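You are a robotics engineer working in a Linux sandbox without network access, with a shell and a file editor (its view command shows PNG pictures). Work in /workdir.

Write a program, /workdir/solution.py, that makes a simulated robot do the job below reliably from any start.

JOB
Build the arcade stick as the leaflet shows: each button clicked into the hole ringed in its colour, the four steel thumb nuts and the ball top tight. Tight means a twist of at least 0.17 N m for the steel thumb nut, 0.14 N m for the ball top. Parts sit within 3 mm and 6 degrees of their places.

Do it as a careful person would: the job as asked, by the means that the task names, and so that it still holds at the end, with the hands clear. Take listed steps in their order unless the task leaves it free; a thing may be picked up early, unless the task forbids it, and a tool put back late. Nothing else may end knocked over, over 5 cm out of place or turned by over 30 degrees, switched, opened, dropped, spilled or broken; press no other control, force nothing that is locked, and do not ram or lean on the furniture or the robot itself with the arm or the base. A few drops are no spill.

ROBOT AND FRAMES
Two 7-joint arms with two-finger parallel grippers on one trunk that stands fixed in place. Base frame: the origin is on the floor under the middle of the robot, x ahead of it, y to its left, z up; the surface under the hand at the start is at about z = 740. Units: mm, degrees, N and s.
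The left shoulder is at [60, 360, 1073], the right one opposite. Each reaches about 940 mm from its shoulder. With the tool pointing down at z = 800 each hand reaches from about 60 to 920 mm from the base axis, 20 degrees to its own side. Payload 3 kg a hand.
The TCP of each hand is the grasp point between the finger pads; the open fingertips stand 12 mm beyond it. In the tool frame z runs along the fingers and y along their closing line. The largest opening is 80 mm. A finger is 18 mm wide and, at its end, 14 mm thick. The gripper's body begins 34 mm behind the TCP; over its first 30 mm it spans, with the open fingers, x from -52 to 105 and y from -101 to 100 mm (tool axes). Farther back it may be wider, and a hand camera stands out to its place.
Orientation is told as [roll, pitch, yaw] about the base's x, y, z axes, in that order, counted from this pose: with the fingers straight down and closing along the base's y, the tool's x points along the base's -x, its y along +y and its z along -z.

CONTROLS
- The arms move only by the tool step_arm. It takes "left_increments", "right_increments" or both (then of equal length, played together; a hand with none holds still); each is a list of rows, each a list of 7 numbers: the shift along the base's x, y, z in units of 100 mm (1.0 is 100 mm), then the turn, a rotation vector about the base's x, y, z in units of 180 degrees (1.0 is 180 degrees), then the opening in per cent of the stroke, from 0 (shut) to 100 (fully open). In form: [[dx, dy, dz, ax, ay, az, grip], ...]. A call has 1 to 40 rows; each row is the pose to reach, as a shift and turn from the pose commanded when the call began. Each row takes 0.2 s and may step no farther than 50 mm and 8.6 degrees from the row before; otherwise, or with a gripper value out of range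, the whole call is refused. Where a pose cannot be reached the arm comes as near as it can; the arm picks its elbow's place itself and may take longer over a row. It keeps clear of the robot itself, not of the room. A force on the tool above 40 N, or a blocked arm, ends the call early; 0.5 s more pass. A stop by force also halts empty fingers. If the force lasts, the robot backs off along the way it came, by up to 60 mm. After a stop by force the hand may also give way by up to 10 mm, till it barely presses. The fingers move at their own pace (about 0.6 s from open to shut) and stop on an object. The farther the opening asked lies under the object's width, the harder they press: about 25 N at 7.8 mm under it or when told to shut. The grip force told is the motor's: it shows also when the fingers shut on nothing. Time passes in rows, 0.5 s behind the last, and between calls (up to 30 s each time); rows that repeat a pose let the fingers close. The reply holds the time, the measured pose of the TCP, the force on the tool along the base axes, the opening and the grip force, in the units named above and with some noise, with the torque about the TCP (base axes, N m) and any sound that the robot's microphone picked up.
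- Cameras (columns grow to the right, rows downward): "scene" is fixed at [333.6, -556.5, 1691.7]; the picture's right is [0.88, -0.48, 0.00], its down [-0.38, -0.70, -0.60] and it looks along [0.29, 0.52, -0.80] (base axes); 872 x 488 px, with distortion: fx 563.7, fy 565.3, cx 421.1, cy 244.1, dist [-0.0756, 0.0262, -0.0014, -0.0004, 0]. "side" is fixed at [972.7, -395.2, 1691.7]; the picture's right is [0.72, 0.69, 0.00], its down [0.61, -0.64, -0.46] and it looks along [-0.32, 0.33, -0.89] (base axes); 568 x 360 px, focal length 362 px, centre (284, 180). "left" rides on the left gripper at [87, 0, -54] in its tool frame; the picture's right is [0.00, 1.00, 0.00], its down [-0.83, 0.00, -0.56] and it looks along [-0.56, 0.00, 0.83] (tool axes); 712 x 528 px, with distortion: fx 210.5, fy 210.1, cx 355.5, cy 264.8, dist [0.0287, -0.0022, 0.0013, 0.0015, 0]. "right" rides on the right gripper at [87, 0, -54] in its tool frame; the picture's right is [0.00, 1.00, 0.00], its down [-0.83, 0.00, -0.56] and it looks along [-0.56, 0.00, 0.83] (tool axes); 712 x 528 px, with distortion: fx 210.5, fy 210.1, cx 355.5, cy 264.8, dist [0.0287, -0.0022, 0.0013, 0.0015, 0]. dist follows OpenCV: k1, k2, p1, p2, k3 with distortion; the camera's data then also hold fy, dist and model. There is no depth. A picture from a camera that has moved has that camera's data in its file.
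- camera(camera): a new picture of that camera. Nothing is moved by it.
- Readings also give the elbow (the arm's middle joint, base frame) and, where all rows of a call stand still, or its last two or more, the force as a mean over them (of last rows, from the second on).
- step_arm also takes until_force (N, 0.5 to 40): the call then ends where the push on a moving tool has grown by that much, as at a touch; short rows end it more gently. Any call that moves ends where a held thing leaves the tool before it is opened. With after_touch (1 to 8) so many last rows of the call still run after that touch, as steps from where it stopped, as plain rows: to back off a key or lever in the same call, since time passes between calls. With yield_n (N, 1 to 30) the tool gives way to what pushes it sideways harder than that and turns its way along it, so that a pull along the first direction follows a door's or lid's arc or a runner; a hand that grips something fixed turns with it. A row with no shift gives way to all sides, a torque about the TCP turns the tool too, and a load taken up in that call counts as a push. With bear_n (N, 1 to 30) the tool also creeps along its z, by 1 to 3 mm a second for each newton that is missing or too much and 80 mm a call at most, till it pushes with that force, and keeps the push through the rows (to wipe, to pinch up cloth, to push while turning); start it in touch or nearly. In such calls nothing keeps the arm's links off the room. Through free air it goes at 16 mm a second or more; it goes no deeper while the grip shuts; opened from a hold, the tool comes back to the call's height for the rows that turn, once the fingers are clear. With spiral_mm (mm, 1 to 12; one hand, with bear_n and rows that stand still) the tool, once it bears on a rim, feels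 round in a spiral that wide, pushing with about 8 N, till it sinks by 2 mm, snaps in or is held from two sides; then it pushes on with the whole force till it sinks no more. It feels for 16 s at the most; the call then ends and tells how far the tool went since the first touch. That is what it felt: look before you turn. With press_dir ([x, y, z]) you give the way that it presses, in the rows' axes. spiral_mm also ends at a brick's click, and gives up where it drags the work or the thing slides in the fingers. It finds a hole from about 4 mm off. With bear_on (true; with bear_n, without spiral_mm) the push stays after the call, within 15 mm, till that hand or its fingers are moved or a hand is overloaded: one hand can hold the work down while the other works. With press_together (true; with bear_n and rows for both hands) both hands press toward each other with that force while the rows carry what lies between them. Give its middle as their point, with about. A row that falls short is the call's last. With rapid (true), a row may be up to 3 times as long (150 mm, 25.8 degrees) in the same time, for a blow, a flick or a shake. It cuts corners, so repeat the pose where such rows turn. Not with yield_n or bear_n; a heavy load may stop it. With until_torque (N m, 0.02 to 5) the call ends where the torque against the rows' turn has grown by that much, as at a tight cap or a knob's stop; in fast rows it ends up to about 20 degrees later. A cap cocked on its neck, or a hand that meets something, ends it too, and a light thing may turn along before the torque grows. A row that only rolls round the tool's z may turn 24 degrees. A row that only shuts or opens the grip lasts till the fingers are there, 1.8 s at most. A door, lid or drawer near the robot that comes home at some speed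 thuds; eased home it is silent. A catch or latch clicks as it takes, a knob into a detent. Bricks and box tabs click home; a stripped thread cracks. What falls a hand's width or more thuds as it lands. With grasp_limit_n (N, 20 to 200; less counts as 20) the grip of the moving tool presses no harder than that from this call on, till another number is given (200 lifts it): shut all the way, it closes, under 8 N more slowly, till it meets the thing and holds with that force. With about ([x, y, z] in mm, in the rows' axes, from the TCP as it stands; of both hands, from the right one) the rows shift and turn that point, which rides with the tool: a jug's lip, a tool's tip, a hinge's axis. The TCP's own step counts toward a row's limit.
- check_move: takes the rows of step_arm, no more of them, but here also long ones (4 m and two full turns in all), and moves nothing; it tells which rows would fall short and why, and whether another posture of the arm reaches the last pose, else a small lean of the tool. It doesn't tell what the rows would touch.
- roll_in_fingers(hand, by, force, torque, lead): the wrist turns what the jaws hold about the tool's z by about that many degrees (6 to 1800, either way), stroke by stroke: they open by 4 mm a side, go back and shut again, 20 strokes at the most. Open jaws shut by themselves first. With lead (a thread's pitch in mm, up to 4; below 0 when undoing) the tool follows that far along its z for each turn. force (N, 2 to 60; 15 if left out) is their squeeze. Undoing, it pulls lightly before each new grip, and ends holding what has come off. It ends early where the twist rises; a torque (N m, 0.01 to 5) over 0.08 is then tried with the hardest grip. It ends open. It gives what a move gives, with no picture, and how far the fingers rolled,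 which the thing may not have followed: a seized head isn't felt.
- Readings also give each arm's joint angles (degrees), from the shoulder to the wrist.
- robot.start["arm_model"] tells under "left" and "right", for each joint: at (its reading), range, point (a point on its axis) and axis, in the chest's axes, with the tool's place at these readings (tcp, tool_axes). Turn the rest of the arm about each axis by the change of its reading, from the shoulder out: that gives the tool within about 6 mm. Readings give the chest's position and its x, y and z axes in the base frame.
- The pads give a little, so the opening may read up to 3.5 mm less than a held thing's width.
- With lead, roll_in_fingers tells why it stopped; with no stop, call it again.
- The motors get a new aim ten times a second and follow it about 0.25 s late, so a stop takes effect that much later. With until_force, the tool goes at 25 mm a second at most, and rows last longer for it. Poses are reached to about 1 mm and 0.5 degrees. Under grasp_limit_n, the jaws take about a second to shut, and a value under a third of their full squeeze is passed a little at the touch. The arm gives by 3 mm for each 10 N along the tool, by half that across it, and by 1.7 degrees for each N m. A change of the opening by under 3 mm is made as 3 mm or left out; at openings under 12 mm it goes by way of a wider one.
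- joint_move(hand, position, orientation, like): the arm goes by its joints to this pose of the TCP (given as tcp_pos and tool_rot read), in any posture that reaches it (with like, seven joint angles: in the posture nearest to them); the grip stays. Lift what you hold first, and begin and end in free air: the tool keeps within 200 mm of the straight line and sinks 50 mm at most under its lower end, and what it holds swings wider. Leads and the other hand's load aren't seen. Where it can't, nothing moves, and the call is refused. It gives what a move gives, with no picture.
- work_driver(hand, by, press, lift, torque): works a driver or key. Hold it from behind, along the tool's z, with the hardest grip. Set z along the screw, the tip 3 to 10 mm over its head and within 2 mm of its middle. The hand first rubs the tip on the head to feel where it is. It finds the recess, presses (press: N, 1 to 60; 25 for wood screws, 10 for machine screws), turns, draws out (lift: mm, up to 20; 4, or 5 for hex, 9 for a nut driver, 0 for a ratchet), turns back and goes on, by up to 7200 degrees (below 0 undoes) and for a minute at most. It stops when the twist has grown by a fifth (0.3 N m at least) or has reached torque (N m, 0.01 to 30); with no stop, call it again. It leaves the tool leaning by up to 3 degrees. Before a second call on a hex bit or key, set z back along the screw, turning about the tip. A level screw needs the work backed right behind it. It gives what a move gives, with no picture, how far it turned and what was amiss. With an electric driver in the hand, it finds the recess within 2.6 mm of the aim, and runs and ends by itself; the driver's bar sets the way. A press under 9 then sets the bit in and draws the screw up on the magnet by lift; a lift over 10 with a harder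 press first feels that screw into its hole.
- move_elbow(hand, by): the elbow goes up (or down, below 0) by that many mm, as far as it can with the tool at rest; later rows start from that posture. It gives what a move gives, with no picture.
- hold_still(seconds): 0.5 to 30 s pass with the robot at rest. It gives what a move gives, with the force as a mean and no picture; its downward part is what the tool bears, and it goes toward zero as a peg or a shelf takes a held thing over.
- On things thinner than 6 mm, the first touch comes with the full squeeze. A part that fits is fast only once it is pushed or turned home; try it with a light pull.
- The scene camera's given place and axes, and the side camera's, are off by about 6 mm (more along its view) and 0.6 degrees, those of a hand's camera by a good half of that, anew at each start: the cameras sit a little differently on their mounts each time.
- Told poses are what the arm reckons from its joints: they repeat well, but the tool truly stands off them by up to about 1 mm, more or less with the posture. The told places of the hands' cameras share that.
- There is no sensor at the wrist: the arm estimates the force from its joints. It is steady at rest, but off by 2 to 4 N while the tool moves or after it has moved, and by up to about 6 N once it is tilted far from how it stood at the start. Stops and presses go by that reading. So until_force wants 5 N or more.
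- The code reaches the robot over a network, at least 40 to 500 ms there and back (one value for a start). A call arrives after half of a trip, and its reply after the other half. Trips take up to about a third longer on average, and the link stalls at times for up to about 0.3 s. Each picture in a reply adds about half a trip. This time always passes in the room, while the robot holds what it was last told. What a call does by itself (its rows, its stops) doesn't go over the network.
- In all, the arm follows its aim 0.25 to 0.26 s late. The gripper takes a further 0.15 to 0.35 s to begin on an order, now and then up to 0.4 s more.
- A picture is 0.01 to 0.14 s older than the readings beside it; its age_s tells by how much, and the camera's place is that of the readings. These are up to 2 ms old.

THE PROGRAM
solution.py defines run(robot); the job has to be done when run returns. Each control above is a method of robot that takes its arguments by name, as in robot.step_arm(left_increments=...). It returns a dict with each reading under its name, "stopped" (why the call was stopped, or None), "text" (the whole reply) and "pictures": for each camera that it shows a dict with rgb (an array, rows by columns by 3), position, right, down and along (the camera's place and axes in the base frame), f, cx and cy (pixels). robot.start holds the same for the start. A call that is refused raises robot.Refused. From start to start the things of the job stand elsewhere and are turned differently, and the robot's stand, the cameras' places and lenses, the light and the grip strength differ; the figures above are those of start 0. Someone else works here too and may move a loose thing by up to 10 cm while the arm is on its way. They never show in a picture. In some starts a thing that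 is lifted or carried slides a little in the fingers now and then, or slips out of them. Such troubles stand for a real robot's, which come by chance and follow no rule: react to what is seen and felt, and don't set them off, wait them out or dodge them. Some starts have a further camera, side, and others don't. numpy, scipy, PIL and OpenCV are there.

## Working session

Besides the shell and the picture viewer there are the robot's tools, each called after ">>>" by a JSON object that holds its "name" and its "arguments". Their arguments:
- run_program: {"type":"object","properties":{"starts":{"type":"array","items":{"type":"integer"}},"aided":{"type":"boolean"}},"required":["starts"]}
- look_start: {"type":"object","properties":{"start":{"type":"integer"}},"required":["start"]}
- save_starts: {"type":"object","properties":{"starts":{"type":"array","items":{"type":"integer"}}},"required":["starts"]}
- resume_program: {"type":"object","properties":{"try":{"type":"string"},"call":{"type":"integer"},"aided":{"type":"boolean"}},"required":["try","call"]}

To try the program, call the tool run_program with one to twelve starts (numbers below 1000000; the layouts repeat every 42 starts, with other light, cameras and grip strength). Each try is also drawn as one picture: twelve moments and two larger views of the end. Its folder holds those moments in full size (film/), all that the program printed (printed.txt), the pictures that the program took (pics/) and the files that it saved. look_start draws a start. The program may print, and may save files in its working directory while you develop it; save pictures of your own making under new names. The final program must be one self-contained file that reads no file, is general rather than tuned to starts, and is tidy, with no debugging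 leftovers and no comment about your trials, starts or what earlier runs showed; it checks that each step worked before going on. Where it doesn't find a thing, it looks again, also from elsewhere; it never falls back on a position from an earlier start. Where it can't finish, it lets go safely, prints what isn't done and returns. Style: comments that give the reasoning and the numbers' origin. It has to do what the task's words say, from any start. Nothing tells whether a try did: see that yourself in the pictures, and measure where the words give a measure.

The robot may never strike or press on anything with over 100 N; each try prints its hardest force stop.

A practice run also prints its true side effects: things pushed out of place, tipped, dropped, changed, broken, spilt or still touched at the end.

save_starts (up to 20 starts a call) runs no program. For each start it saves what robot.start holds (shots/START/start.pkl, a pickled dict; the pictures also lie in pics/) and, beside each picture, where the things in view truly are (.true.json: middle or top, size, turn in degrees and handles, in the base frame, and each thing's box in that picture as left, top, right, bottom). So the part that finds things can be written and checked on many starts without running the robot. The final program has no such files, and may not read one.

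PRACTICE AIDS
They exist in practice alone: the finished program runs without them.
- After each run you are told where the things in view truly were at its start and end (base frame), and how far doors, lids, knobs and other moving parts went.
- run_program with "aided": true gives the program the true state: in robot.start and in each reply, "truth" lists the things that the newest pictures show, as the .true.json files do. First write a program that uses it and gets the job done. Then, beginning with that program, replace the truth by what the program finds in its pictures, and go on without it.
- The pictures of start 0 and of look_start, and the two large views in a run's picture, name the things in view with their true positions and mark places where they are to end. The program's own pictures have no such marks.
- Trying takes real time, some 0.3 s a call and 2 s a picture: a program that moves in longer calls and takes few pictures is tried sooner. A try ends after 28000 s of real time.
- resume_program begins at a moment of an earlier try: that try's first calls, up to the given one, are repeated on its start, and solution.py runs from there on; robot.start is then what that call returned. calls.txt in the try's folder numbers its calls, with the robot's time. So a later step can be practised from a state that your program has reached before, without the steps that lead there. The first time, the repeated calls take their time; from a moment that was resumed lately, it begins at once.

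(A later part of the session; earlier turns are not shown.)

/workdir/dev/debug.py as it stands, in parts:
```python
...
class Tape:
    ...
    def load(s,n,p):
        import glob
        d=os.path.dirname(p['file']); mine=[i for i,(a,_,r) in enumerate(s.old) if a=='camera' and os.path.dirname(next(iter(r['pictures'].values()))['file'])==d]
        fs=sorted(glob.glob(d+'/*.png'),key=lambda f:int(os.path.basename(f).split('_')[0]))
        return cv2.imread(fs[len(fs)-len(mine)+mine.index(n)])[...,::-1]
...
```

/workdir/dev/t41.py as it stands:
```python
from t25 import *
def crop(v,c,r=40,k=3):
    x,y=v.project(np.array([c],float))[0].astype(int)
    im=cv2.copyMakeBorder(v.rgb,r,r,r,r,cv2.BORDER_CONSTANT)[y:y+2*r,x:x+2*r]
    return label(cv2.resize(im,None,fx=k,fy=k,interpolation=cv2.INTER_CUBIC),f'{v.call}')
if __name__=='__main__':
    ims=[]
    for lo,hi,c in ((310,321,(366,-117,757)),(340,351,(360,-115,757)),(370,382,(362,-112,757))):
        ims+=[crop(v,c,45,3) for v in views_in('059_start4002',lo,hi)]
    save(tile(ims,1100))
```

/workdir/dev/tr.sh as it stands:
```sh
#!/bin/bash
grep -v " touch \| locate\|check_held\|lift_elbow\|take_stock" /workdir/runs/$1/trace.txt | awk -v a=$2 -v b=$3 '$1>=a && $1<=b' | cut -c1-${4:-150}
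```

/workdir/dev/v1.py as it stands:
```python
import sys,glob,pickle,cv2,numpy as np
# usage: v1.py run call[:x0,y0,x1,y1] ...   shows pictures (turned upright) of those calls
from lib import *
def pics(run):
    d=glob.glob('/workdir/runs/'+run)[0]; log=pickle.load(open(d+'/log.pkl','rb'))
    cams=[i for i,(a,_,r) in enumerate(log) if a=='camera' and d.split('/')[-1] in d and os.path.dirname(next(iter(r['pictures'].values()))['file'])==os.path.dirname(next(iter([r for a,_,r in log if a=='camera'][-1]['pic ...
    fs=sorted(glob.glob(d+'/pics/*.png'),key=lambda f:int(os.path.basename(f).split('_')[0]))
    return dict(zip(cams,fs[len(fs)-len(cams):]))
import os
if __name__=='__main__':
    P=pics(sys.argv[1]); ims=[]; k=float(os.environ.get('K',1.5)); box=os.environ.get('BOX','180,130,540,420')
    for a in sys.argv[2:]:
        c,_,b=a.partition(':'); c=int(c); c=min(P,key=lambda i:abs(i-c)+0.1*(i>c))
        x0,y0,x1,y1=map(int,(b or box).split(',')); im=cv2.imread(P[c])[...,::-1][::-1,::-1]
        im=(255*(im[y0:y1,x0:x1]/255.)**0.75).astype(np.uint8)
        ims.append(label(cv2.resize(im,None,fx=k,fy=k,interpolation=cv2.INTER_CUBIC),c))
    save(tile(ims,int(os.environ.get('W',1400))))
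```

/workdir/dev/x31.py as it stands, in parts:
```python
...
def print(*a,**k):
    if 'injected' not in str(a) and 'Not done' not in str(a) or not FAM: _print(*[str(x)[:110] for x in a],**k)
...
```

```bash
cd /workdir/dev; python3 - <<'E'
import pickle
L=pickle.load(open('/workdir/runs/091_start144/log.pkl','rb'))
for rng in ((200,208),(263,271),(318,378),(437,445)):
  for i in range(*rng):
    n,k,r=L[i]; h=next((x for x in ('left','right') if x+'_increments' in k or k.get('hand')==x),None)
    if h and r.get(h+'_tcp_pos'): print(i,n[:4],h[0],len(k.get(h+'_increments',[])),r[h+'_tcp_pos'],r[h+'_tool_rot'],'F',r[h+'_contact_force'],'M',r[h+'_moment'],'w',r[h+'_grip_width'],r[h+'_finger_force'],(r.get('stopped') or '')[:30])
  print()
print(L[332][2]['text']);print(L[205][2]['text'])
E
```

```text
200 step l 4 [578.0, 211.4, 805.1] [0.0, -0.1, 88.7] F [-0.2, 1.9, 1.3] M [-0.19, -0.15, -0.21] w 21.1 23.9 
201 step l 8 [577.8, 213.1, 805.1] [-0.1, 0.0, -11.3] F [2.3, 4.8, 0.4] M [-0.1, 0.06, -0.06] w 21.8 24.7 
202 step l 8 [577.5, 211.9, 805.4] [-0.1, 0.1, -110.8] F [-4.1, 0.0, -0.2] M [-0.05, 0.09, -0.08] w 21.8 24.4 
203 step l 8 [579.2, 212.3, 805.2] [0.0, 0.0, 149.5] F [1.3, 2.5, 1.1] M [-0.09, 0.19, -0.2] w 21.4 24.0 
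204 step l 16 [578.8, 211.3, 805.4] [0.2, 0.2, 89.2] F [-0.4, 0.7, -0.4] M [0.06, -0.1, -0.11] w 31.3 0.1 
205 step l 4 [577.6, 211.2, 804.9] [0.1, -0.3, 88.9] F [-0.1, -0.4, -0.3] M [0.15, 0.04, -0.12] w 21.1 23.2 
206 roll l 0 [577.5, 211.3, 804.9] [-0.1, -0.1, 86.6] F [0.4, 0.5, 0.1] M [0.12, 0.03, -0.17] w 34.3 0.0 the twist at the wrist rose to
207 step l 4 [577.2, 211.3, 829.8] [-0.1, -0.1, 86.6] F [0.7, -0.6, -0.6] M [0.3, 0.02, -0.21] w 34.3 0.0 

263 step l 4 [711.1, 212.1, 805.8] [-0.1, 0.1, 92.4] F [2.6, 1.2, -0.1] M [-0.02, -0.27, -0.09] w 21.1 23.6 
264 step l 8 [710.7, 213.3, 805.9] [0.0, -0.1, -7.6] F [0.2, 1.3, 0.6] M [0.36, 0.05, -0.07] w 21.8 23.7 
265 step l 8 [710.9, 211.9, 805.9] [0.0, -0.1, -107.3] F [-1.1, -1.9, 0.8] M [0.11, 0.0, -0.14] w 21.8 24.0 
266 step l 8 [711.8, 213.2, 806.0] [-0.1, -0.1, 152.9] F [1.4, 0.7, -1.5] M [0.2, -0.05, -0.16] w 21.4 23.7 
267 step l 16 [711.5, 212.4, 806.1] [-0.3, 0.3, 92.5] F [1.0, 0.6, -0.1] M [0.0, 0.25, 0.09] w 31.3 0.2 
268 step l 4 [711.1, 212.3, 804.9] [0.2, 0.1, 92.1] F [-0.6, 1.6, -0.1] M [0.04, 0.13, 0.07] w 21.1 24.0 
269 roll l 0 [711.1, 212.5, 805.0] [0.1, 0.0, 91.2] F [1.0, 1.0, 0.0] M [-0.04, 0.0, -0.16] w 34.3 0.1 the twist at the wrist rose to
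270 step l 4 [711.4, 212.8, 830.0] [0.1, 0.0, 91.2] F [0.3, 1.0, 1.0] M [0.05, -0.04, -0.21] w 34.3 0.1 

318 step r 8 [576.1, -11.9, 804.0] [-0.3, 0.0, 129.0] F [-0.4, 1.2, 1.6] M [-0.07, -0.1, -0.08] w 21.8 24.1 
319 step r 8 [574.5, -10.6, 804.2] [-0.4, -0.3, 29.4] F [2.1, 4.0, 1.2] M [-0.12, 0.07, 0.14] w 21.4 23.7 
320 step r 8 [575.1, -11.1, 804.7] [-0.7, 0.1, -70.3] F [-0.1, 0.1, 5.0] M [-0.11, 0.18, 0.1] w 21.8 24.1 
321 step r 16 [575.3, -10.7, 804.2] [-0.8, -0.3, -130.7] F [0.3, 1.1, -0.6] M [-0.09, -0.09, 0.05] w 31.6 0.1 
322 step r 4 [575.1, -10.3, 803.8] [-0.7, -0.3, -131.0] F [1.5, 2.2, 0.1] M [-0.04, 0.04, -0.1] w 21.4 23.8 
323 step r 8 [576.1, -12.1, 803.8] [-0.2, -0.2, 129.0] F [-1.0, -3.4, 1.3] M [0.02, 0.01, -0.02] w 21.8 23.5 
324 step r 8 [575.0, -10.8, 804.8] [-0.5, -0.1, 29.1] F [2.2, 2.0, 0.7] M [-0.02, 0.04, -0.08] w 21.1 24.0 
325 step r 8 [574.8, -10.7, 804.7] [-0.5, 0.0, -70.2] F [-1.0, 1.5, 2.4] M [-0.21, -0.22, -0.02] w 21.4 23.8 
326 step r 16 [575.3, -10.6, 804.6] [-0.5, -0.3, -130.8] F [0.6, 0.7, 0.3] M [0.02, 0.16, -0.12] w 31.3 0.0 
327 step r 4 [575.5, -10.6, 804.2] [-0.6, -0.4, -131.0] F [0.6, 1.2, 0.9] M [-0.13, 0.02, -0.07] w 21.4 23.7 
328 step r 8 [575.4, -12.2, 803.9] [-0.3, 0.0, 128.9] F [-1.1, -1.3, 2.3] M [-0.21, 0.09, 0.02] w 21.8 24.0 
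329 step r 8 [575.2, -10.9, 804.2] [-0.3, -0.2, 29.2] F [2.8, 1.2, 1.1] M [-0.02, 0.12, -0.05] w 21.4 23.3 
330 step r 8 [574.7, -10.9, 804.8] [-0.8, -0.1, -70.4] F [-2.3, -3.0, 3.8] M [0.03, -0.09, 0.28] w 21.4 23.4 
331 step r 16 [574.8, -10.6, 804.5] [-0.5, -0.2, -130.7] F [-0.4, 1.0, -0.6] M [-0.02, 0.02, -0.06] w 31.3 0.0 
332 step r 4 [575.0, -10.7, 804.2] [-0.5, -0.3, -130.9] F [-0.4, 0.4, -0.4] M [0.08, 0.03, 0.09] w 21.4 24.2 
333 roll r 0 [575.0, -10.9, 804.5] [-0.7, 0.0, -160.7] F [-0.4, 2.4, 0.6] M [-0.25, -0.07, -0.02] w 34.3 0.1 
334 step r 5 [575.9, -11.2, 804.2] [-0.1, -0.2, -130.8] F [-0.3, 2.0, -0.9] M [-0.23, -0.18, 0.02] w 31.3 0.0 
335 step r 4 [575.1, -10.5, 804.3] [-0.2, -0.2, -130.7] F [-2.3, 2.8, -0.7] M [-0.21, -0.15, 0.03] w 21.4 23.3 
336 step r 14 [574.7, -12.1, 804.1] [-0.5, -0.2, -70.3] F [-1.0, 0.1, 0.3] M [-0.13, -0.06, 0.11] w 21.4 24.3 
337 step r 16 [576.4, -10.7, 804.1] [-0.2, -0.2, -130.5] F [-0.3, 1.2, 0.0] M [-0.11, -0.11, -0.05] w 31.3 0.0 
338 step r 4 [575.5, -10.5, 803.9] [-0.2, -0.3, -131.0] F [-0.2, 3.1, 0.0] M [-0.17, -0.09, 0.08] w 21.1 24.2 
339 step r 8 [575.6, -12.8, 803.8] [0.0, -0.5, 129.0] F [-1.0, -2.9, 1.9] M [0.01, 0.01, 0.04] w 21.8 23.7 
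340 step r 8 [574.9, -11.3, 803.6] [0.0, -0.3, 29.4] F [0.1, 2.9, -2.2] M [-0.12, -0.23, -0.15] w 21.8 23.9 
341 step r 8 [574.7, -11.7, 804.0] [-0.4, 0.1, -69.9] F [-2.3, -0.9, 0.4] M [-0.15, -0.11, 0.17] w 21.4 24.4 
342 step r 16 [576.3, -11.0, 804.2] [0.0, -0.2, -130.4] F [-0.2, 0.4, 0.4] M [-0.12, -0.1, 0.02] w 31.3 0.0 
343 step r 4 [575.2, -10.6, 803.9] [0.0, -0.3, -130.8] F [-1.0, -0.2, 0.7] M [0.05, -0.02, 0.09] w 21.1 23.8 
344 step r 8 [576.2, -13.3, 803.5] [-0.1, -0.2, 129.0] F [-0.3, -0.6, -0.8] M [-0.16, -0.11, 0.06] w 21.8 23.8 
345 step r 8 [574.7, -11.3, 803.5] [0.0, -0.1, 29.4] F [-3.4, 0.6, 2.4] M [0.02, 0.02, 0.0] w 21.8 24.3 
346 step r 8 [574.6, -12.2, 804.2] [-0.2, -0.1, -70.0] F [-2.0, -1.5, 1.3] M [0.03, -0.04, 0.11] w 21.4 23.7 
347 step r 16 [575.6, -10.7, 804.3] [-0.1, -0.4, -130.9] F [-0.8, 0.9, -0.5] M [-0.02, -0.06, 0.0] w 31.3 0.0 
348 step r 4 [575.5, -10.4, 804.4] [0.0, -0.4, -131.0] F [-1.0, 1.2, -0.1] M [-0.08, -0.18, 0.03] w 21.1 23.7 
349 step r 8 [575.8, -13.8, 803.4] [-0.1, -0.5, 128.8] F [-0.3, -1.5, 0.1] M [-0.31, 0.36, 0.08] w 21.8 23.7 
350 step r 8 [574.9, -11.4, 803.8] [0.0, -0.2, 29.5] F [-2.9, 1.6, 0.7] M [-0.14, -0.08, 0.02] w 21.8 24.2 
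351 step r 8 [573.8, -12.5, 803.7] [-0.4, -0.1, -70.2] F [-3.3, -3.6, 0.4] M [-0.06, -0.08, 0.05] w 21.4 24.2 
352 step r 16 [575.6, -10.8, 804.1] [-0.1, -0.4, -130.7] F [0.1, 1.6, 1.0] M [-0.17, -0.04, -0.03] w 31.3 0.2 
353 step r 4 [575.1, -10.6, 804.5] [-0.1, -0.4, -131.0] F [-2.2, 2.3, 2.0] M [-0.04, -0.08, -0.16] w 21.1 24.5 
354 roll r 0 [574.8, -10.9, 804.5] [-0.2, -0.7, -162.7] F [-0.6, 1.6, 1.2] M [-0.07, -0.21, -0.06] w 34.3 0.0 
355 step r 5 [575.9, -10.8, 804.2] [-0.1, 0.1, -130.7] F [-0.8, 2.8, -0.2] M [-0.26, -0.07, 0.0] w 31.3 0.0 
356 step r 4 [575.5, -10.3, 804.2] [-0.1, 0.1, -131.0] F [-2.0, 3.1, 0.2] M [-0.07, -0.09, 0.05] w 21.1 23.9 
357 step r 14 [574.2, -12.7, 804.5] [-0.5, 0.3, -70.1] F [-7.1, -4.7, 2.7] M [-0.13, -0.09, 0.17] w 21.4 23.7 
358 step r 16 [575.2, -10.1, 804.0] [0.1, 0.0, -130.6] F [0.7, 1.5, -0.8] M [-0.11, -0.05, -0.1] w 31.3 0.1 
359 step r 4 [575.6, -10.4, 804.1] [-0.4, -0.2, -131.0] F [0.5, 2.2, -0.4] M [-0.04, 0.12, -0.05] w 21.1 23.7 
360 step r 8 [575.1, -13.8, 803.6] [0.0, 0.1, 129.4] F [-3.7, -5.0, -0.3] M [0.02, 0.05, 0.2] w 21.8 23.9 
361 step r 8 [575.5, -11.0, 804.0] [-0.2, 0.0, 29.4] F [-0.3, 1.2, 1.2] M [-0.21, -0.09, -0.05] w 21.8 24.1 
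362 step r 8 [574.1, -11.9, 803.7] [-0.4, 0.3, -70.1] F [-5.4, -1.5, 0.2] M [-0.11, -0.04, 0.1] w 21.4 24.0 
363 step r 16 [576.5, -10.7, 804.2] [-0.3, 0.1, -130.6] F [0.3, 0.5, 0.7] M [0.06, 0.11, 0.01] w 31.3 0.1 
364 step r 4 [576.0, -10.2, 804.1] [-0.3, 0.0, -130.9] F [-1.7, 1.6, 1.8] M [0.06, -0.04, 0.05] w 21.1 23.8 
365 step r 8 [575.7, -13.6, 803.2] [0.2, -0.1, 129.2] F [-0.4, -4.7, 0.4] M [0.09, 0.13, 0.19] w 21.8 24.1 
366 step r 8 [575.6, -11.8, 804.0] [0.0, 0.1, 29.4] F [2.0, -1.5, 0.7] M [0.01, 0.05, -0.12] w 21.8 23.7 
367 step r 8 [574.4, -11.9, 804.1] [-0.3, 0.2, -70.3] F [-4.6, -5.0, 1.1] M [-0.07, -0.23, 0.05] w 21.4 24.6 
368 step r 16 [575.6, -9.7, 804.7] [0.0, 0.3, -130.4] F [0.0, 1.2, -0.6] M [-0.18, -0.07, -0.13] w 31.3 0.0 
369 step r 4 [576.0, -10.4, 804.0] [-0.1, 0.2, -131.3] F [-0.9, 0.9, -0.2] M [-0.11, -0.08, 0.07] w 21.1 23.9 
370 step r 8 [575.0, -13.3, 803.5] [0.1, 0.1, 129.2] F [-3.9, -4.2, 0.3] M [0.03, -0.11, 0.06] w 21.8 24.2 
371 step r 8 [575.0, -11.0, 803.7] [0.0, 0.2, 29.5] F [-1.2, 2.4, 1.3] M [-0.01, 0.01, -0.12] w 21.4 24.2 
372 step r 8 [573.6, -11.7, 803.9] [-0.3, 0.1, -70.5] F [-3.6, -2.3, 1.3] M [-0.15, -0.01, 0.02] w 21.1 24.5 
373 step r 16 [575.9, -10.3, 804.0] [-0.1, -0.1, -130.5] F [0.8, 1.2, -0.5] M [-0.19, 0.01, 0.02] w 31.3 0.2 
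374 step r 4 [575.4, -10.1, 804.8] [-0.1, -0.1, -131.2] F [-1.4, 1.7, 0.5] M [-0.08, 0.21, 0.11] w 21.1 24.0 
375 roll r 0 [576.2, -12.2, 804.5] [-0.1, -0.3, 169.0] F [-1.3, 1.7, 0.6] M [-0.16, -0.16, -0.05] w 33.3 0.2 
376 step r 6 [575.0, -10.4, 803.8] [-0.3, 0.0, -130.9] F [1.6, 0.6, 1.1] M [0.03, 0.13, -0.06] w 30.3 0.0 
377 step r 4 [575.0, -10.6, 803.8] [-0.3, 0.0, -131.2] F [1.3, 0.0, 1.2] M [-0.07, 0.07, 0.01] w 21.1 23.7 

437 step r 4 [706.9, -14.6, 803.2] [-0.3, 0.3, -137.1] F [2.7, 0.1, 0.6] M [-0.07, 0.02, 0.01] w 21.1 24.0 
438 step r 8 [706.8, -15.6, 803.1] [-0.2, 0.0, 123.1] F [0.3, -1.4, 1.8] M [-0.07, 0.07, 0.09] w 21.8 23.5 
439 step r 8 [706.8, -14.8, 803.2] [-0.1, 0.3, 23.5] F [0.6, -1.4, 1.5] M [0.05, -0.04, 0.08] w 21.8 23.9 
440 step r 8 [706.3, -14.3, 803.2] [-0.4, 0.1, -76.5] F [-2.8, -1.7, -0.6] M [0.21, -0.19, -0.04] w 21.4 23.6 
441 step r 16 [705.8, -13.8, 803.2] [-0.1, 0.0, -136.7] F [1.0, 2.9, 2.2] M [-0.3, 0.1, 0.01] w 32.3 0.1 
442 step r 4 [706.8, -14.4, 803.2] [-0.1, 0.0, -137.1] F [2.4, 2.5, 1.6] M [-0.37, 0.06, -0.04] w 21.1 23.7 
443 roll r 0 [706.7, -14.6, 803.3] [0.0, 0.0, -140.6] F [0.0, 1.7, 0.8] M [-0.19, -0.02, -0.05] w 33.3 0.0 the twist at the wrist rose to
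444 step r 4 [706.4, -15.3, 828.3] [0.0, 0.0, -140.6] F [-0.4, -0.6, -0.3] M [0.08, -0.08, -0.13] w 33.3 0.1 

time_s: 773.2
left_tcp_pos: [329.8, 560.1, 1079.6]
left_tool_rot: [0.1, 0.1, -0.1]
left_contact_force: [-0.1, 1.7, -1.1]
left_mean force: [-0.05, 1.61, -1.02]
left_moment: [-0.33, -0.04, -0.16]
left_grip_width: 79.9
left_finger_force: 0.1
left_joint angles: [-11.5, -42.3, -22.3, 153.1, -16.2, 67.9, -22.3]
left_elbow: [-98.9, 359.1, 1358.1]
right_tcp_pos: [575.0, -10.7, 804.2]
right_tool_rot: [-0.5, -0.3, -130.9]
right_contact_force: [-0.4, 0.4, -0.4]
right_mean force: [-0.35, 0.88, -0.8]
right_moment: [0.08, 0.03, 0.09]
right_grip_width: 21.4
right_finger_force: 24.2
right_joint angles: [8.6, 39.4, 26.2, 109.0, -26.4, 38.0, -178.2]
right_elbow: [308.9, -285.9, 1270.2]
right joints allow a turn about the tool's z of: [350.0, -50.0]
chest position: [-0.0, 0.1, 1072.9]
chest axes: [[1.0, 0.0, 0.0], [0.0, 1.0, 0.0], [0.0, 0.0, 1.0]]
time_s: 426.4
left_tcp_pos: [577.6, 211.2, 804.9]
left_tool_rot: [0.1, -0.3, 88.9]
left_contact_force: [-0.1, -0.4, -0.3]
left_mean force: [-0.42, 0.12, 0.46]
left_moment: [0.15, 0.04, -0.12]
left_grip_width: 21.1
left_finger_force: 23.2
left_joint angles: [9.9, 25.7, 5.6, 128.7, -6.1, 26.0, 109.3]
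left_elbow: [266.0, 315.9, 1322.0]
right_tcp_pos: [329.6, -559.7, 1079.5]
right_tool_rot: [-0.3, -0.1, 0.0]
right_contact_force: [-0.1, 1.1, 1.0]
right_mean force: [0.05, 1.02, 1.01]
right_moment: [0.0, -0.03, 0.04]
right_grip_width: 79.9
right_finger_force: 0.0
right_joint angles: [-0.3, -46.4, -31.8, 152.6, -24.1, 70.6, -15.1]
right_elbow: [-121.2, -402.1, 1342.0]
left joints allow a turn about the tool's z of: [360.0, -50.0]
chest position: [-0.1, 0.1, 1072.9]
chest axes: [[1.0, 0.0, 0.0001], [0.0, 1.0, 0.0], [-0.0001, 0.0, 1.0]]
```

```bash
cd /workdir/dev; grep -ln "blow\|bite" *.py; cd ../runs; grep -l "could not be felt" */printed.txt; for r in 075 081 083 086 088 091; do for d in ${r}_*; do f=$(grep -m1 -o " pick .* w21.[0-9] f[0-9.]*" $d/trace.txt | sed 's/.* f//'); echo -n "$d f=$f : "; grep "feels_twist" $d/trace.txt | awk '{printf "%s ", substr($4,1,1)}'; echo; done; done | sort -t= -k2 -n | head -40
```

```text
075_start105/printed.txt
082_start1024/printed.txt
083_start126/printed.txt
091_start144/printed.txt
075_start105 f= : T F F F T T T 
075_start106 f= : T T T T T 
075_start107 f= : T T T T T 
075_start108 f= : F T T T 
075_start109 f= : T T T T T 
075_start110 f= : T T T T T 
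075_start111 f= : T T T F T T 
075_start112 f= : F T T T T 
081_start113 f= : T T T T T 
081_start114 f= : T T T 
081_start115 f= : T T T T 
081_start116 f= : F T T T F F T T 
081_start117 f= : T T T T 
081_start118 f= : T T F T T T 
081_start119 f= : T T T T T 
081_start120 f= : T T F F T T T 
083_start121 f= : T T F T T T 
083_start122 f= : T T T T T 
083_start123 f= : T T T T T 
083_start124 f= : T 
083_start125 f= : T T F F T T T 
083_start126 f= : T T F F F T T 
083_start127 f= : T T T F F T T 
083_start128 f= : T T F T T T 
086_start130 f= : 
086_start146 f= : 
088_start144 f= : 
088_start153 f=20.5 : T F T T F T T 
086_start135 f=21.6 : T F F T T F T T 
088_start150 f=22.0 : T F T T T T 
091_start143 f=23.0 : F T F T T T T 
086_start143 f=23.1 : F T T T T 
091_start172 f=23.1 : T F T T T T 
088_start143 f=23.2 : T T T F T 
088_start155 f=23.5 : T T T T T 
091_start144 f=23.7 : T T F F F T T 
091_start160 f=23.8 : F T T T F T T 
086_start144 f=24.1 : T T T T T 
088_start146 f=24.1 : T T T F T T 
086_start145 f=24.2 : T T T T T 
```

```bash
cd /workdir/dev; ls -lt --time-style=full-iso x*.py m*.py v1.py | awk '{print $7,$9}' | cut -c1-8,19-; grep -l "truth" x*.py; sed -n 1,80p x10.py | cut -c1-170
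```

```text
09:58:12 x61.py
09:52:03 x60.py
08:28:41 x53.py
06:19:16 x31.py
04:24:21 x52.py
04:01:49 x51.py
03:58:04 x50.py
02:13:58 x43.py
02:03:24 x42.py
01:35:49 x41.py
01:31:29 x40.py
00:30:12 mkset.py
22:05:49 x30.py
22:05:49 xraw.py
21:03:06 x11.py
20:57:51 x10.py
20:19:05 x9.py
20:10:46 x8.py
19:40:25 x7.py
18:58:21 x6.py
18:52:17 x5.py
18:11:00 x4.py
18:00:21 x3.py
17:50:00 v1.py
17:35:11 mkj.py
17:02:13 x2.py
16:58:36 x1.py
15:40:19 m6.py
15:38:12 m5.py
14:39:49 m4.py
14:39:17 m3.py
14:38:47 m2.py
14:38:04 m1.py
x10.py
x11.py
x31.py
x40.py
x41.py
x42.py
x43.py
x5.py
x6.py
x60.py
x61.py
x7.py
x8.py
x9.py

def _run(robot):
    robot=robot.r; t0=robot.start['time_s']
    run,c={111:('049_start43',57),167:('049_start46',82),122:('049_start51',57)}[min((111,167,122),key=lambda t:abs(t-t0))]
    log=pickle.load(open(f'/workdir/runs/{run}/log.pkl','rb')); (key,rows),=log[c][1].items(); h=key.split('_')[0]; rows=np.array(rows)
    prev=np.zeros(7)
    def show(r):
        t=robot.camera(camera=h).get('truth',[]); t=t['things'] if isinstance(t,dict) else t
        print(round(r['time_s']-t0,1),r[h+'_tcp_pos'],r[h+'_grip_width'],r[h+'_contact_force'],(r['stopped'] or '')[20:60],[(x['centre'],x['yaw'],x.get('size')) for x in 
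    show(robot.start)
    for k in range(0,18,3):
        b=rows[k:k+3].copy(); R0=Rotation.from_rotvec(prev[3:6]*180,degrees=True)
        for row in b:
            row[:3]-=prev[:3]; row[3:6]=(Rotation.from_rotvec(row[3:6]*180,degrees=True)*R0.inv()).as_rotvec(degrees=True)/180
        prev=rows[k+2]; r=robot.step_arm(**{key:b.tolist()}); show(r)
        if r['stopped']: break
```

```bash
cd /workdir/dev; for f in x5 x6 x7 x8 x9; do echo "== $f"; cut -c1-230 $f.py | head -45; done; ls ../runs | sed 's/_.*//' | uniq | tr '\n' ' '
```

```text
== x5

def raw(robot):
    robot=robot.r
    st=dict(robot.start); st['pictures']={h:robot.camera(camera=h)['pictures'][h] for h in ('left','right')}
    class R:
        start=st
        def __getattr__(s,n): return getattr(robot,n)
    return robot,Arm(R(),'right'),Arm(R(),'left')
def _run(robot):
    robot,r,l=raw(robot); r.opening=0
    def yaw(tag):
        t=robot.camera(camera='right')['truth']; t=t['things'] if isinstance(t,dict) else t
        n=[x for x in t if 'nut' in x['name'] and np.hypot(x['centre'][0]-528,x['centre'][1]-112)<10]; p=[x for x in t if 'panel' in x['name']]
        print(tag,[x['yaw'] for x in n],[x['yaw'] for x in p],r.read('grip_width'))
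    T=r.told(); print(pp(T))
    r.grip(30); yaw('start')
    # slide force
    r.move(raised(T,5)); r.grip(0)
    for d in range(0,13,1):
        r.aim=r.aim.copy(); a=r.aim_for(raised(T,5-d)); robot_reply=robot.step_arm(**r.steps([(a,0)]*3)); r.reply=robot_reply; r.aim=a
        print(d,r.read('tcp_pos')[2],r.read('contact_force')[2],end=' | ')
        if robot_reply['stopped']: r.aim=r.aim_for(r.told()); break
    print()
    r.move(raised(T,0),opening=30,rest=3)
    def at(deg,z=0): return r.aim_for(raised(shift(*T[:3,3])@turn(0,0,deg)@shift(*-T[:3,3])@T,z))
    def back(z=0,op=32): 
        r.play([(r.aim,op)]*4); cur=r.aim[5]-at(0)[5]; r.play([(at(d,z),op) for d in np.linspace(cur,276,14)[1:]])
    for tq in (0.15,0.2,0.25,0.3,0.35):
        back(); r.grip(0)
        why=r.play([(at(276-d),0) for d in range(1,30)],until_torque=tq); print('until',tq,bool(why),round(r.aim[5]-at(276)[5],1))
    back(); yaw('after slow')
    for k in range(3):
        back(0,50)
        r.play([(at(276-23*j),50 if j%4==1 else 0) for j in range(1,13)]); r.grip(32); yaw('hammer')
    for tq in (0.2,0.25,0.3):
        back(); r.reply=robot.roll_in_fingers(hand='right',by=60,torque=tq,lead=1.0,force=25); r.aim=r.aim_for(r.told()); r.opening=float(r.read('grip_width'))
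        print('roll',tq,[x for x in r.reply['text'].split('\n') if x.startswith(('fingers r','strokes','stopped'))]); yaw('roll')
== x6

def raw(robot):
    robot=robot.r
    st=dict(robot.start); st['pictures']={h:robot.camera(camera=h)['pictures'][h] for h in ('left','right')}
    class R:
        start=st
        def __getattr__(s,n): return getattr(robot,n)
    return robot,Arm(R(),'right'),Arm(R(),'left')

def _run(robot):
    robot,r,l=raw(robot); r=l; r.opening=0; T=r.told(); print(pp(T))
    def yaw(tag):
        t=robot.camera(camera=r.name)['truth']; t=t['things'] if isinstance(t,dict) else t
        n=[x for x in t if 'nut' in x['name'] and np.hypot(*(np.array(x['centre'][:2])-T[:2,3]))<10]; p=[x for x in t if 'panel' in x['name']]
        print(tag,[x['yaw'] for x in n],[x['yaw'] for x in p],end='; ')
    def at(deg,z=0): return r.aim_for(raised(shift(*T[:3,3])@turn(0,0,deg)@shift(*-T[:3,3])@T,z))
    def back(z=0,op=32): 
        r.play([(r.aim,op)]*4); cur=r.aim[5]-at(0)[5]; r.play([(at(d,z),op) for d in np.linspace(cur,276,14)[1:]])
    r.grip(32); yaw('start'); back()
    for k in range(3):
        r.reply=robot.roll_in_fingers(hand=r.name,by=400,lead=1.0,force=6); r.aim=r.aim_for(r.told()); r.opening=float(r.read('grip_width'))
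        print('roll',[x for x in r.reply['text'].split('\n') if x.startswith(('fingers r','strokes','stopped'))]); yaw('f6')
    T[2,3]=r.told()[2,3]
    for f in (9,12,16):
        back(); r.reply=robot.roll_in_fingers(hand=r.name,by=90,force=f); r.aim=r.aim_for(r.told()); r.opening=float(r.read('grip_width'))
        print([x for x in r.reply['text'].split('\n') if x.startswith(('fingers r','strokes','stopped'))]); yaw(f'f{f}')
    print()
    for f in (20,25,30,35,40,200):
        back(); r.play([(r.aim,0)]*10,grasp_limit_n=f); F=r.read('finger_force')
        r.play([(at(276-23*j),0) for j in range(1,4)]); r.grip(32); yaw(f'{F} fast')
        r.play([(r.aim,0)]*10); r.play([(at(207-2*j),0) for j in range(1,31)]); r.grip(32); yaw('slow'); print()
    for k in range(3):
        back(0,50)
        r.play([(at(276-23*j),50 if j%4==1 else 0) for j in range(1,13)]); r.grip(32); yaw('hammer')
    back(5); r.grip(0)
    for d in range(0,18,1):
        a=at(276,5-d); r.reply=robot.step_arm(**r.steps([(a,0)]*3)); r.aim=a
        print(d,r.read('tcp_pos')[2],r.read('contact_force')[2],end=' | ')
        if r.reply['stopped']: break
== x7

def raw(robot):
    robot=robot.r
    st=dict(robot.start); st['pictures']={h:robot.camera(camera=h)['pictures'][h] for h in ('left','right')}
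    class R:
        start=st
        def __getattr__(s,n): return getattr(robot,n)
    return robot,Arm(R(),'right'),Arm(R(),'left')
def _run(robot):
    robot,r,l=raw(robot)
    ball=float(r.read('grip_width'))<40
    if not ball: r=l
    r.opening=0; T=r.told(); print(pp(T))
    T=upright(*((593.6,68.1,846.2) if ball else (528.5,214.1,811)),yaw_of(T@DOWN))@DOWN
    def truth(tag):
        t=robot.camera(camera=r.name).get('truth',[]); t=t['things'] if isinstance(t,dict) else t
        print(tag,[(x['name'],x['centre'],x['yaw']) for x in t if 'centre' in x and np.hypot(*(np.array(x['centre'][:2])-T[:2,3]))<12])
    truth('start')
    def press(x,y,d=4):
        P=shift(x,y,0)@T
        r.move(at_height(r.pose,T[2,3]+2),pace=4); r.settle(raised(P,2)); a=r.read('tcp_pos')
        out=[]
        for dd in (d/2,d):
            r.move(raised(P,-dd),pace=1,rest=2); out.append(f"{(r.read('tcp_pos')-T[:3,3]).round(1)} F{r.read('contact_force')}")
        print((x,y),(a-T[:3,3]).round(1),*out)
        return r.read('tcp_pos')[2]
    res={}
    for x,y in [(0,0),(0,4),(0,0),(1,0),(-1,0),(0,1),(0,-1),(2,0),(-2,0),(0,2),(0,-2),(1.5,1.5),(-1.5,1.5),(1.5,-1.5),(-1.5,-1.5),(3,0),(-3,0),(0,-3),(0,3)]:
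        res[x,y]=press(x,y)
    truth('after')
    x,y=min(res,key=res.get); press(x,y); P=r.told(); P=upright(*P[:3,3],yaw_of(T@DOWN))@DOWN
    def at(deg,z=0): return r.aim_for(raised(shift(*P[:3,3])@turn(0,0,deg)@shift(*-P[:3,3])@P,z))
    for k in range(0,12,3):
        r.play([(at(-23*j,-2.5-23*j/360),0) for j in (k+1,k+2,k+3,k+3,k+3)]); print(k,r.read('tcp_pos'),r.read('contact_force'))
    for d in (0,1,2,3):
        r.play([(at(-276,d-1),0)]*3); print('pull',d,r.read('tcp_pos'),r.read('contact_force'))
    truth('pulled')
== x8

def raw(robot):
    robot=robot.r
    st=dict(robot.start); st['pictures']={h:robot.camera(camera=h)['pictures'][h] for h in ('left','right')}
    class R:
        start=st
        def __getattr__(s,n): return getattr(robot,n)
    return robot,Arm(R(),'right'),Arm(R(),'left')
def _run(robot):
    robot,r,l=raw(robot)
    ball=float(r.read('grip_width'))<40
    if not ball: r=l
    r.opening=0; T=r.told(); print(pp(T))
    T=upright(*((593.6,68.1,846.2) if ball else (528.5,214.1,811)),yaw_of(T@DOWN))@DOWN
    def truth(tag):
        t=robot.camera(camera=r.name).get('truth',[]); t=t['things'] if isinstance(t,dict) else t
        print(tag,[(x['name'],x['centre'],x['yaw']) for x in t if 'centre' in x and np.hypot(*(np.array(x['centre'][:2])-T[:2,3]))<12])
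    truth('start')

    for x,y in ([(2.5,0),(0,-2.5),(-2,2),(0,0)] if not ball else [(3,0),(0,3),(0,0)]):
        P=shift(x,y,0)@T
        r.move(at_height(r.pose,T[2,3]+25),pace=2,rest=2); truth('up'); r.settle(raised(P,4)); r.settle(raised(P,1.5)); t0=r.reply['time_s']
        r.reply=robot.step_arm(**r.steps([(r.aim,0)]*3),bear_n=8,spiral_mm=4); r.aim=r.aim_for(r.told())
        print((x,y),round(r.reply['time_s']-t0),(r.read('tcp_pos')-T[:3,3]).round(1),r.read('contact_force'),r.reply['stopped'],[l for l in r.reply['text'].split('\n') if not l.startswith(('left','right','chest','time'))])
        truth('in')
== x9

def raw(robot):
    robot=robot.r
    st=dict(robot.start); st['pictures']={h:robot.camera(camera=h)['pictures'][h] for h in ('left','right')}
    class R:
        start=st
        def __getattr__(s,n): return getattr(robot,n)
    return robot,Arm(R(),'right'),Arm(R(),'left')
def _run(robot):
    robot,r,l=raw(robot)
    ball=float(r.read('grip_width'))<40
    if not ball: r=l
    r.opening=0; T=r.told(); print(pp(T))
    T=upright(*((593.6,68.1,846.2) if ball else (528.5,214.1,811)),yaw_of(T@DOWN))@DOWN
    def truth(tag):
        t=robot.camera(camera=r.name).get('truth',[]); t=t['things'] if isinstance(t,dict) else t
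        print(tag,[(x['name'],x['centre'],x['yaw']) for x in t if 'centre' in x and np.hypot(*(np.array(x['centre'][:2])-T[:2,3]))<12])
    truth('start')

    global ECHO; ECHO=True
    j=Job.__new__(Job); j.doubts=[]
    r.held=Part(BALL,shift(0.39,0,19.65)@DOWN); r.held_width=32.3
    seat=Seat(BALL, (*LEVER_HOLE, TIP_Z - 8), 8, 6.8, twist=0.16, squeeze=25)
    T=upright(593.6,68.1,846.2,-126.1)@DOWN
    j.start_thread(r,seat,raised(T,-8))
    g=r.grip; r.mount=r.mount
    def grip(*a,**k):
        p=r.read('tcp_pos'); w=g(*a,**k); print(p,w,r.read('finger_force'),r.read('contact_force'),r.read('moment')); 
        t=robot.camera(camera=r.name).get('truth',[]); t=t['things'] if isinstance(t,dict) else t
        print([(x['name'][:5],x['centre'],x['yaw']) for x in t if x['name'][:4] in('leve','ball','cont') or 'ball' in x['name']]); return w
    r.grip=grip
    j.screw(r,seat); print(j.doubts)
    r.move(raised(r.pose,30),pace=8,opening=60); r.look()
004 005 006 007 008 009 010 011 012 013 014 015 016 017 018 019 020 021 022 023 024 025 027 028 029 030 031 032 033 034 035 036 037 038 039 040 041 042 043 044 045 046 047 048 049 050 051 052 053 054 055 056 057 058 059 060 061 062 063 064 065 066 067 068 069 070 071 072 073 074 075 076 077 078 079 080 081 082 083 084 085 086 087 088 089 090 091 
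```

```bash
cd /workdir/runs; grep -l "hammer" */printed.txt | while read f; do echo "== $f"; cut -c1-600 $f | head -40; done
```

```text
== 041_start6/printed.txt
(528.1,112.4,803.4) y-58.5 t0.7
start [-39.0] [-90.0] 30.3
0 808.5 -0.3 | 1 808.4 3.9 | 2 808.4 5.8 | 3 808.4 5.8 | 4 808.4 8.4 | 5 808.4 10.5 | 6 808.3 12.2 | 7 807.6 12.6 | 8 806.5 12.8 | 9 805.9 13.8 | 10 805.0 13.4 | 11 803.5 13.8 | 12 803.1 14.8 | 
until 0.15 True -1.6
until 0.2 False -29.0
until 0.25 True -3.9
until 0.3 True -20.3
until 0.35 False -29.0
after slow [-42.0] [-90.0] 32.4
hammer [-43.0] [-90.0] 32.2
hammer [-45.0] [-90.0] 31.6
hammer [-45.0] [-90.0] 32.2
roll 0.2 ['fingers rolled: 2.0', 'strokes: 2', 'stopped: the twist at the wrist rose to the torque asked for']
roll [-45.0] [-90.0] 34.2
roll 0.25 ['fingers rolled: 60.0', 'strokes: 2']
roll [-45.0] [-90.0] 34.6
roll 0.3 ['fingers rolled: 60.0', 'strokes: 1']
roll [-45.0] [-90.0] 34.5
calls 1 real 111 cpu 1
== 042_start2/printed.txt
(527.4,212.4,804.0) y147.9 t0.2
start [-137.0] [-90.0]; roll ['fingers rolled: 262.0', 'strokes: 10', 'stopped: it turns too hard, or the strokes slip, at about 0.37 N m']
f6 [126.0] [-90.0]; roll ['fingers rolled: 268.0', 'strokes: 8', 'stopped: it turns too hard, or the strokes slip, at about 0.34 N m']
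f6 [123.0] [-90.0]; roll ['fingers rolled: 263.0', 'strokes: 8', 'stopped: it turns too hard, or the strokes slip, at about 0.45 N m']
f6 [120.0] [-90.0]; ['fingers rolled: 90.0', 'strokes: 2']
f9 [120.0] [-90.0]; ['fingers rolled: 90.0', 'strokes: 4']
f12 [120.0] [-90.0]; ['fingers rolled: 90.0', 'strokes: 2']
f16 [120.0] [-90.0]; 
16.9 fast [120.0] [-90.0]; slow [119.0] [-90.0]; 
26.4 fast [119.0] [-90.0]; slow [119.0] [-90.0]; 
26.5 fast [118.0] [-90.0]; slow [118.0] [-90.0]; 
31.6 fast [118.0] [-90.0]; slow [117.0] [-90.0]; 
39.6 fast [116.0] [-90.0]; slow [115.0] [-90.0]; 
44.8 fast [115.0] [-90.0]; slow [114.0] [-90.0]; 
hammer [113.0] [-90.0]; hammer [113.0] [-90.0]; hammer [112.0] [-90.0];     return self._answer()
           ~~~~~~~~~~~~^^
Refused: row 1 steps farther than a row can; nothing moved

calls 1 real 281 cpu 1
```

```bash
cd /workdir/dev; ./tr.sh 091_start55 20 110 190 | head -50; echo ...; grep -n "sleeve\|Trouble" /workdir/runs/091_start55/trace.txt | cut -c1-190 | tail -30
```

```text
49 79s survey case (595.3,50.3,739.7) y-90.1 t0.1 mounts [ 84.72  -0.33 -50.45][0.27 0.16 0.03] [ 86.81   0.17 -53.78][-0.04  0.23  0.03]
52 111s best_grasp board grips right cost 3.4 w43.2 at (725.3,-133.9,774.6) y20.5 t3.4 to (575.8,5.4,768.7) y-0.1 t0.1
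55 118s follow (739.0,-128.9,758.9) y-69.5 t3.4 0.97 e0.99 True
57 121s follow (739.0,-129.0,758.8) y-69.5 t3.4 0.99 e1.00 True
58 121s best_grasp board presses right cost 1.2 w0.0 at (738.2,-131.2,783.6) y15.0 t0.0 to (738.2,-131.2,783.6) y15.0 t0.0
79 182s verify board first [741. -86. 763.]t5 s0.87 L0.87 NO YES [741. -86. 763.]t5 s0.89 L0.89
85 200s verify washer first [738. -36. 757.]t2 s0.55 L0.67 NO YES [737. -35. 758.]t5 s0.57 L0.66
85 200s nudge ok
85 200s pick False
86 200s best_grasp board grips right cost 3.1 w43.2 at (727.8,-88.4,776.2) y23.8 t5.0 to (575.2,5.4,769.5) y-0.1 t4.9
89 208s follow (741.8,-83.3,759.5) y-66.4 t5.4 0.84 e0.84 True
91 211s follow (741.8,-83.3,759.5) y-66.4 t5.7 0.81 e0.84 True
97 221s pick [-14.56  -0.1   16.71] [ 4.14  4.03 89.86] w43.2 f28.1
106 236s lower ok
110 242s mount ok
...
6:49 79s take_stock panel 542,315 0.71; board 739,-130 0.78; ball t 634,-257 0.98; sleeve 706,104 0.84; blue b 439,-16 0.75; thumb  610,-200 0.74; blue b 368,-238 0.74; yellow 579,-150 0.72;
17:85 200s take_stock panel 542,315 0.71; ball t 634,-257 0.98; sleeve 706,104 0.84; blue b 439,-16 0.75; thumb  610,-200 0.74; blue b 368,-238 0.74; yellow 579,-150 0.72; black  689,-307 0.
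236:642 1431s best_grasp sleeve grips left cost 2.3 w12.8 at (706.3,104.1,772.0) y180.0 t0.0 to (593.6,121.8,816.0) y-76.5 t0.0
238:660 1483s verify sleeve first [698. 143. 747.]t95 s0.78 L0.82 NO YES [699. 142. 747.]t89 s0.70 L0.75
239:660 1483s take_stock ball t 634,-257 0.98; washer 737,-35 0.57; sleeve 692,158 0.70 MISSING []
242:660 1483s best_grasp sleeve grips none
243:661 1483s best_grasp sleeve pinches left cost 28.6 w36.2 at (702.2,142.1,756.4) y1.1 t16.4 to (368.6,62.2,763.3) y-102.1 t24.8
247:669 1521s pick TROUBLE the fingers met something on their way down to the sleeve
248:669 1521s mount TROUBLE the fingers met something on their way down to the sleeve
249:679 1544s take_stock ball t 634,-257 0.98; washer 737,-35 0.57; sleeve 693,158 0.70 MISSING []
251:679 1544s best_grasp sleeve grips none
252:680 1544s best_grasp sleeve pinches left cost 29.0 w35.8 at (701.3,141.4,758.2) y-172.5 t19.0 to (363.5,55.8,765.2) y-55.7 t20.6
256:689 1580s pick TROUBLE the fingers met something on their way down to the sleeve
257:689 1580s mount TROUBLE the fingers met something on their way down to the sleeve
258:699 1606s take_stock ball t 634,-257 0.98; washer 737,-35 0.57; sleeve 692,158 0.70 MISSING []
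260:699 1606s best_grasp sleeve grips none
261:700 1606s best_grasp sleeve pinches left cost 31.6 w36.2 at (701.6,141.8,756.1) y-1.5 t17.4 to (368.8,62.8,763.4) y-104.0 t24.8
265:709 1648s pick TROUBLE the fingers met something on their way down to the sleeve
266:709 1648s mount TROUBLE the fingers met something on their way down to the sleeve
267:719 1670s take_stock ball t 634,-257 0.98; washer 737,-35 0.57; sleeve 693,159 0.70 MISSING []
269:719 1670s best_grasp sleeve grips none
270:720 1670s best_grasp sleeve pinches left cost 32.6 w35.3 at (702.0,142.8,757.9) y-170.2 t17.5 to (362.8,56.4,764.9) y-54.9 t20.6
276:751 1769s verify sleeve first [369.  64. 747.]t90 s0.88 L0.91 NO YES [369.  64. 746.]t92 s0.84 L0.85
277:751 1769s take_stock ball t 634,-257 0.98; washer 737,-35 0.57; sleeve 355,54 0.84 MISSING []
279:751 1769s best_grasp sleeve grips none
280:752 1769s best_grasp sleeve pinches left cost 10.9 w12.4 at (379.0,70.7,755.4) y-143.9 t29.6 to (361.3,52.1,769.9) y-120.0 t60.0
288:772 1828s best_grasp sleeve grips left cost 1.7 w12.8 at (365.9,60.7,772.0) y-89.8 t0.0 to (593.6,121.8,816.0) y-76.5 t0.0
```

```bash
cd /workdir/dev; ./tr.sh 091_start172 20 110 190 | head -30; echo ...; ./tr.sh 091_start172 730 990 190 | head -90
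```

```text
55 88s survey case (594.8,100.7,740.0) y-89.9 t0.2 mounts [ 85.75   0.06 -45.92][0.16 0.23 0.3 ] [ 80.47  -0.65 -48.46][ 0.05 -0.32 -0.05]
58 118s best_grasp board grips right cost 5.6 w43.2 at (742.1,-65.2,770.1) y-67.9 t27.1 to (576.1,55.7,769.8) y0.1 t5.2
61 124s follow (747.1,-71.0,750.4) y-158.2 t22.2 0.84 e0.84 True
63 127s follow (747.1,-71.1,750.7) y-158.3 t21.4 0.86 e0.86 True
64 127s best_grasp board presses right cost 1.4 w0.0 at (744.8,-71.4,778.6) y-0.0 t0.0 to (744.8,-71.4,778.6) y-0.0 t0.0
85 188s verify board first [756. -97. 746.]t11 s0.91 L0.91 NO YES [756. -97. 746.]t12 s0.92 L0.92
85 188s nudge ok
85 188s pick False
85 188s best_grasp board grips none
86 188s best_grasp board pinches right cost 5.3 w46.5 at (733.1,-104.4,755.6) y55.6 t12.6 to (353.8,140.3,758.3) y104.3 t5.0
89 203s follow (757.6,-97.6,743.2) y-167.5 t11.6 0.90 e0.90 True
91 206s follow (757.5,-97.6,743.5) y-167.5 t11.0 0.88 e0.90 True
96 213s pick [-17.05 -17.39  15.96] [  -8.82   -5.8  -135.69] w45.6 f22.8
102 231s put_down ok
103 231s best_grasp board grips right cost 1.2 w43.2 at (355.4,169.2,755.0) y149.9 t0.0 to (575.5,55.7,769.1) y-179.9 t0.2
106 236s follow (366.8,160.3,739.8) y-120.3 t0.0 0.91 e0.91 True
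108 239s follow (366.8,160.3,739.8) y-120.2 t0.6 0.84 e0.86 True
...
841 1700s lower TROUBLE the washer does not go in
841 1700s mount TROUBLE the washer does not go in
848 1719s put_down ok
857 1735s recover done
858 1735s best_grasp washer grips right cost 3.4 w36.4 at (360.5,120.1,752.4) y104.9 t0.0 to (588.4,173.2,805.4) y89.6 t0.0
861 1740s follow (360.1,119.8,740.9) y59.9 t0.0 0.85 e1.00 True
863 1743s follow (360.0,119.8,739.8) y59.9 t0.4 0.80 e0.92 True
869 1751s pick [-1.05  0.   12.99] [ 0.13  0.36 45.06] w36.0 f22.7
929 1828s lower ok
933 1832s mount ok
934 1832s best_grasp ball top grips right cost 1.0 w31.9 at (682.9,-317.3,759.7) y45.0 t0.0 to (588.5,172.9,839.0) y104.4 t0.0
937 1839s follow (682.6,-317.2,739.8) y-0.0 t0.0 0.95 e0.97 True
939 1842s follow (682.6,-317.2,739.4) y-0.0 t0.0 0.96 e0.99 True
944 1850s pick [-0.72  0.   20.59] [ 0.02  0.19 45.05] w33.2 f23.3
952 1869s start_thread (1,) [-0.69 -0.02  5.04] F[-1.1  1.8  0.3] []
980 1968s STOP roll_in_fingers the twist at the wrist rose to the torque asked for
980 1968s feels_twist True ['fingers rolled: 1.0', 'strokes: 2']
980 1968s screw ok
983 1971s mount ok
```

```bash
cd /workdir/dev; cat t47.py; cat lg.py | head -30; ./tr.sh 091_start55 110 345 170 | grep -v "follow\|start_thread" | head -50; ls ../runs/091_start55/pics | wc -l
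```

```text
from t41 import *
run=sys.argv[1]; V=views_in(run,int(sys.argv[2]),int(sys.argv[3]))
save((255*(tile([label(cv2.resize(v.rgb[100:528,156:556][::-1,::-1],None,fx=0.93,fy=0.93),v.call) for v in V],1500)/255.)**0.7).astype(np.uint8))
import sys,glob,pickle,numpy as np
d=glob.glob('/workdir/runs/'+sys.argv[1])[0]; log=pickle.load(open(d+'/log.pkl','rb'))
for a in sys.argv[2:]:
    lo,_,hi=a.partition('-')
    for i in range(int(lo),min(len(log),int(hi or lo)+1)):
        n,k,r=log[i]
        if n=='step_arm' or 'hand' in k:
            h=k.get('hand') or ('left' if 'left_increments' in k else 'right'); rows=k.get(h+'_increments',[[0]*7]); l=np.array(rows[-1])*[100,100,100,180,180,180,.8]
            ex={a:b for a,b in k.items() if 'incr' not in a}
            print(i,f"{r['time_s']:.0f}s",h[0],n if n!='step_arm' else f'{len(rows)}x{np.round(l,1).tolist()}',ex or '','|',*[r[h+'_'+x] for x in ('tcp_pos','tool_rot','contact_force','moment','grip_width')],np.round(r[h+'_joint angles']).astype(int).tolist(),(r['stopped'] or '')[24:70],*[x for x in r['text'].split('\n') if x.startswith(('heard','note','fingers rolled','strokes','stopped: the t')) or 'short' in x])
        else: print(i,n)
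110 242s mount ok
113 249s best_grasp lever grips left cost 0.8 w8.8 at (761.6,237.3,801.5) y-26.5 t0.1 to (591.3,125.8,808.1) y-45.0 t0.0
123 268s pick [ 0.41  0.28 61.74] [ -0.12  -0.15 -44.7 ] w8.4 f28.8
133 284s lower ok
137 290s mount ok
138 290s best_grasp panel grips left cost 1.2 w20.0 at (541.6,309.7,769.8) y49.3 t0.1 to (590.1,49.0,789.6) y-32.0 t0.0
148 307s pick [-3.95  3.52  4.29] [ 0.17  0.01 57.71] w20.1 f29.3
155 321s lower ok
159 327s mount ok
162 331s read_rings ['red', 'blu', 'yel', 'whi', 'blu', 'red', 'whi', 'yel']
165 337s best_grasp thumb nut grips right cost 1.3 w21.3 at (550.6,-256.8,753.6) y120.0 t0.0 to (528.8,162.3,802.9) y104.8 t0.0
174 354s pick [-1.81 -0.15 12.75] [ -0.07  -0.96 120.13] w21.3 f28.9
223 507s STOP roll_in_fingers the twist at the wrist rose to the torque asked for
223 507s feels_twist True ['fingers rolled: 2.0', 'strokes: 2']
223 507s screw ok
226 511s mount ok
229 520s best_grasp thumb nut grips left cost 1.9 w21.3 at (552.1,-205.1,753.7) y-90.0 t0.0 to (664.6,158.9,803.1) y-105.6 t0.0
238 536s pick [ 0.56  0.05 12.77] [ -0.05  -0.19 -90.  ] w21.0 f29.2
287 692s STOP roll_in_fingers the twist at the wrist rose to the torque asked for
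287 692s feels_twist True ['fingers rolled: 2.0', 'strokes: 2']
287 692s screw ok
290 696s mount ok
293 702s best_grasp thumb nut grips right cost 1.2 w21.3 at (610.3,-200.3,753.7) y120.0 t0.0 to (528.6,-60.2,802.7) y74.5 t0.0
302 718s pick [-1.23 -0.   13.46] [  0.03  -0.01 119.88] w21.6 f28.9
346
```

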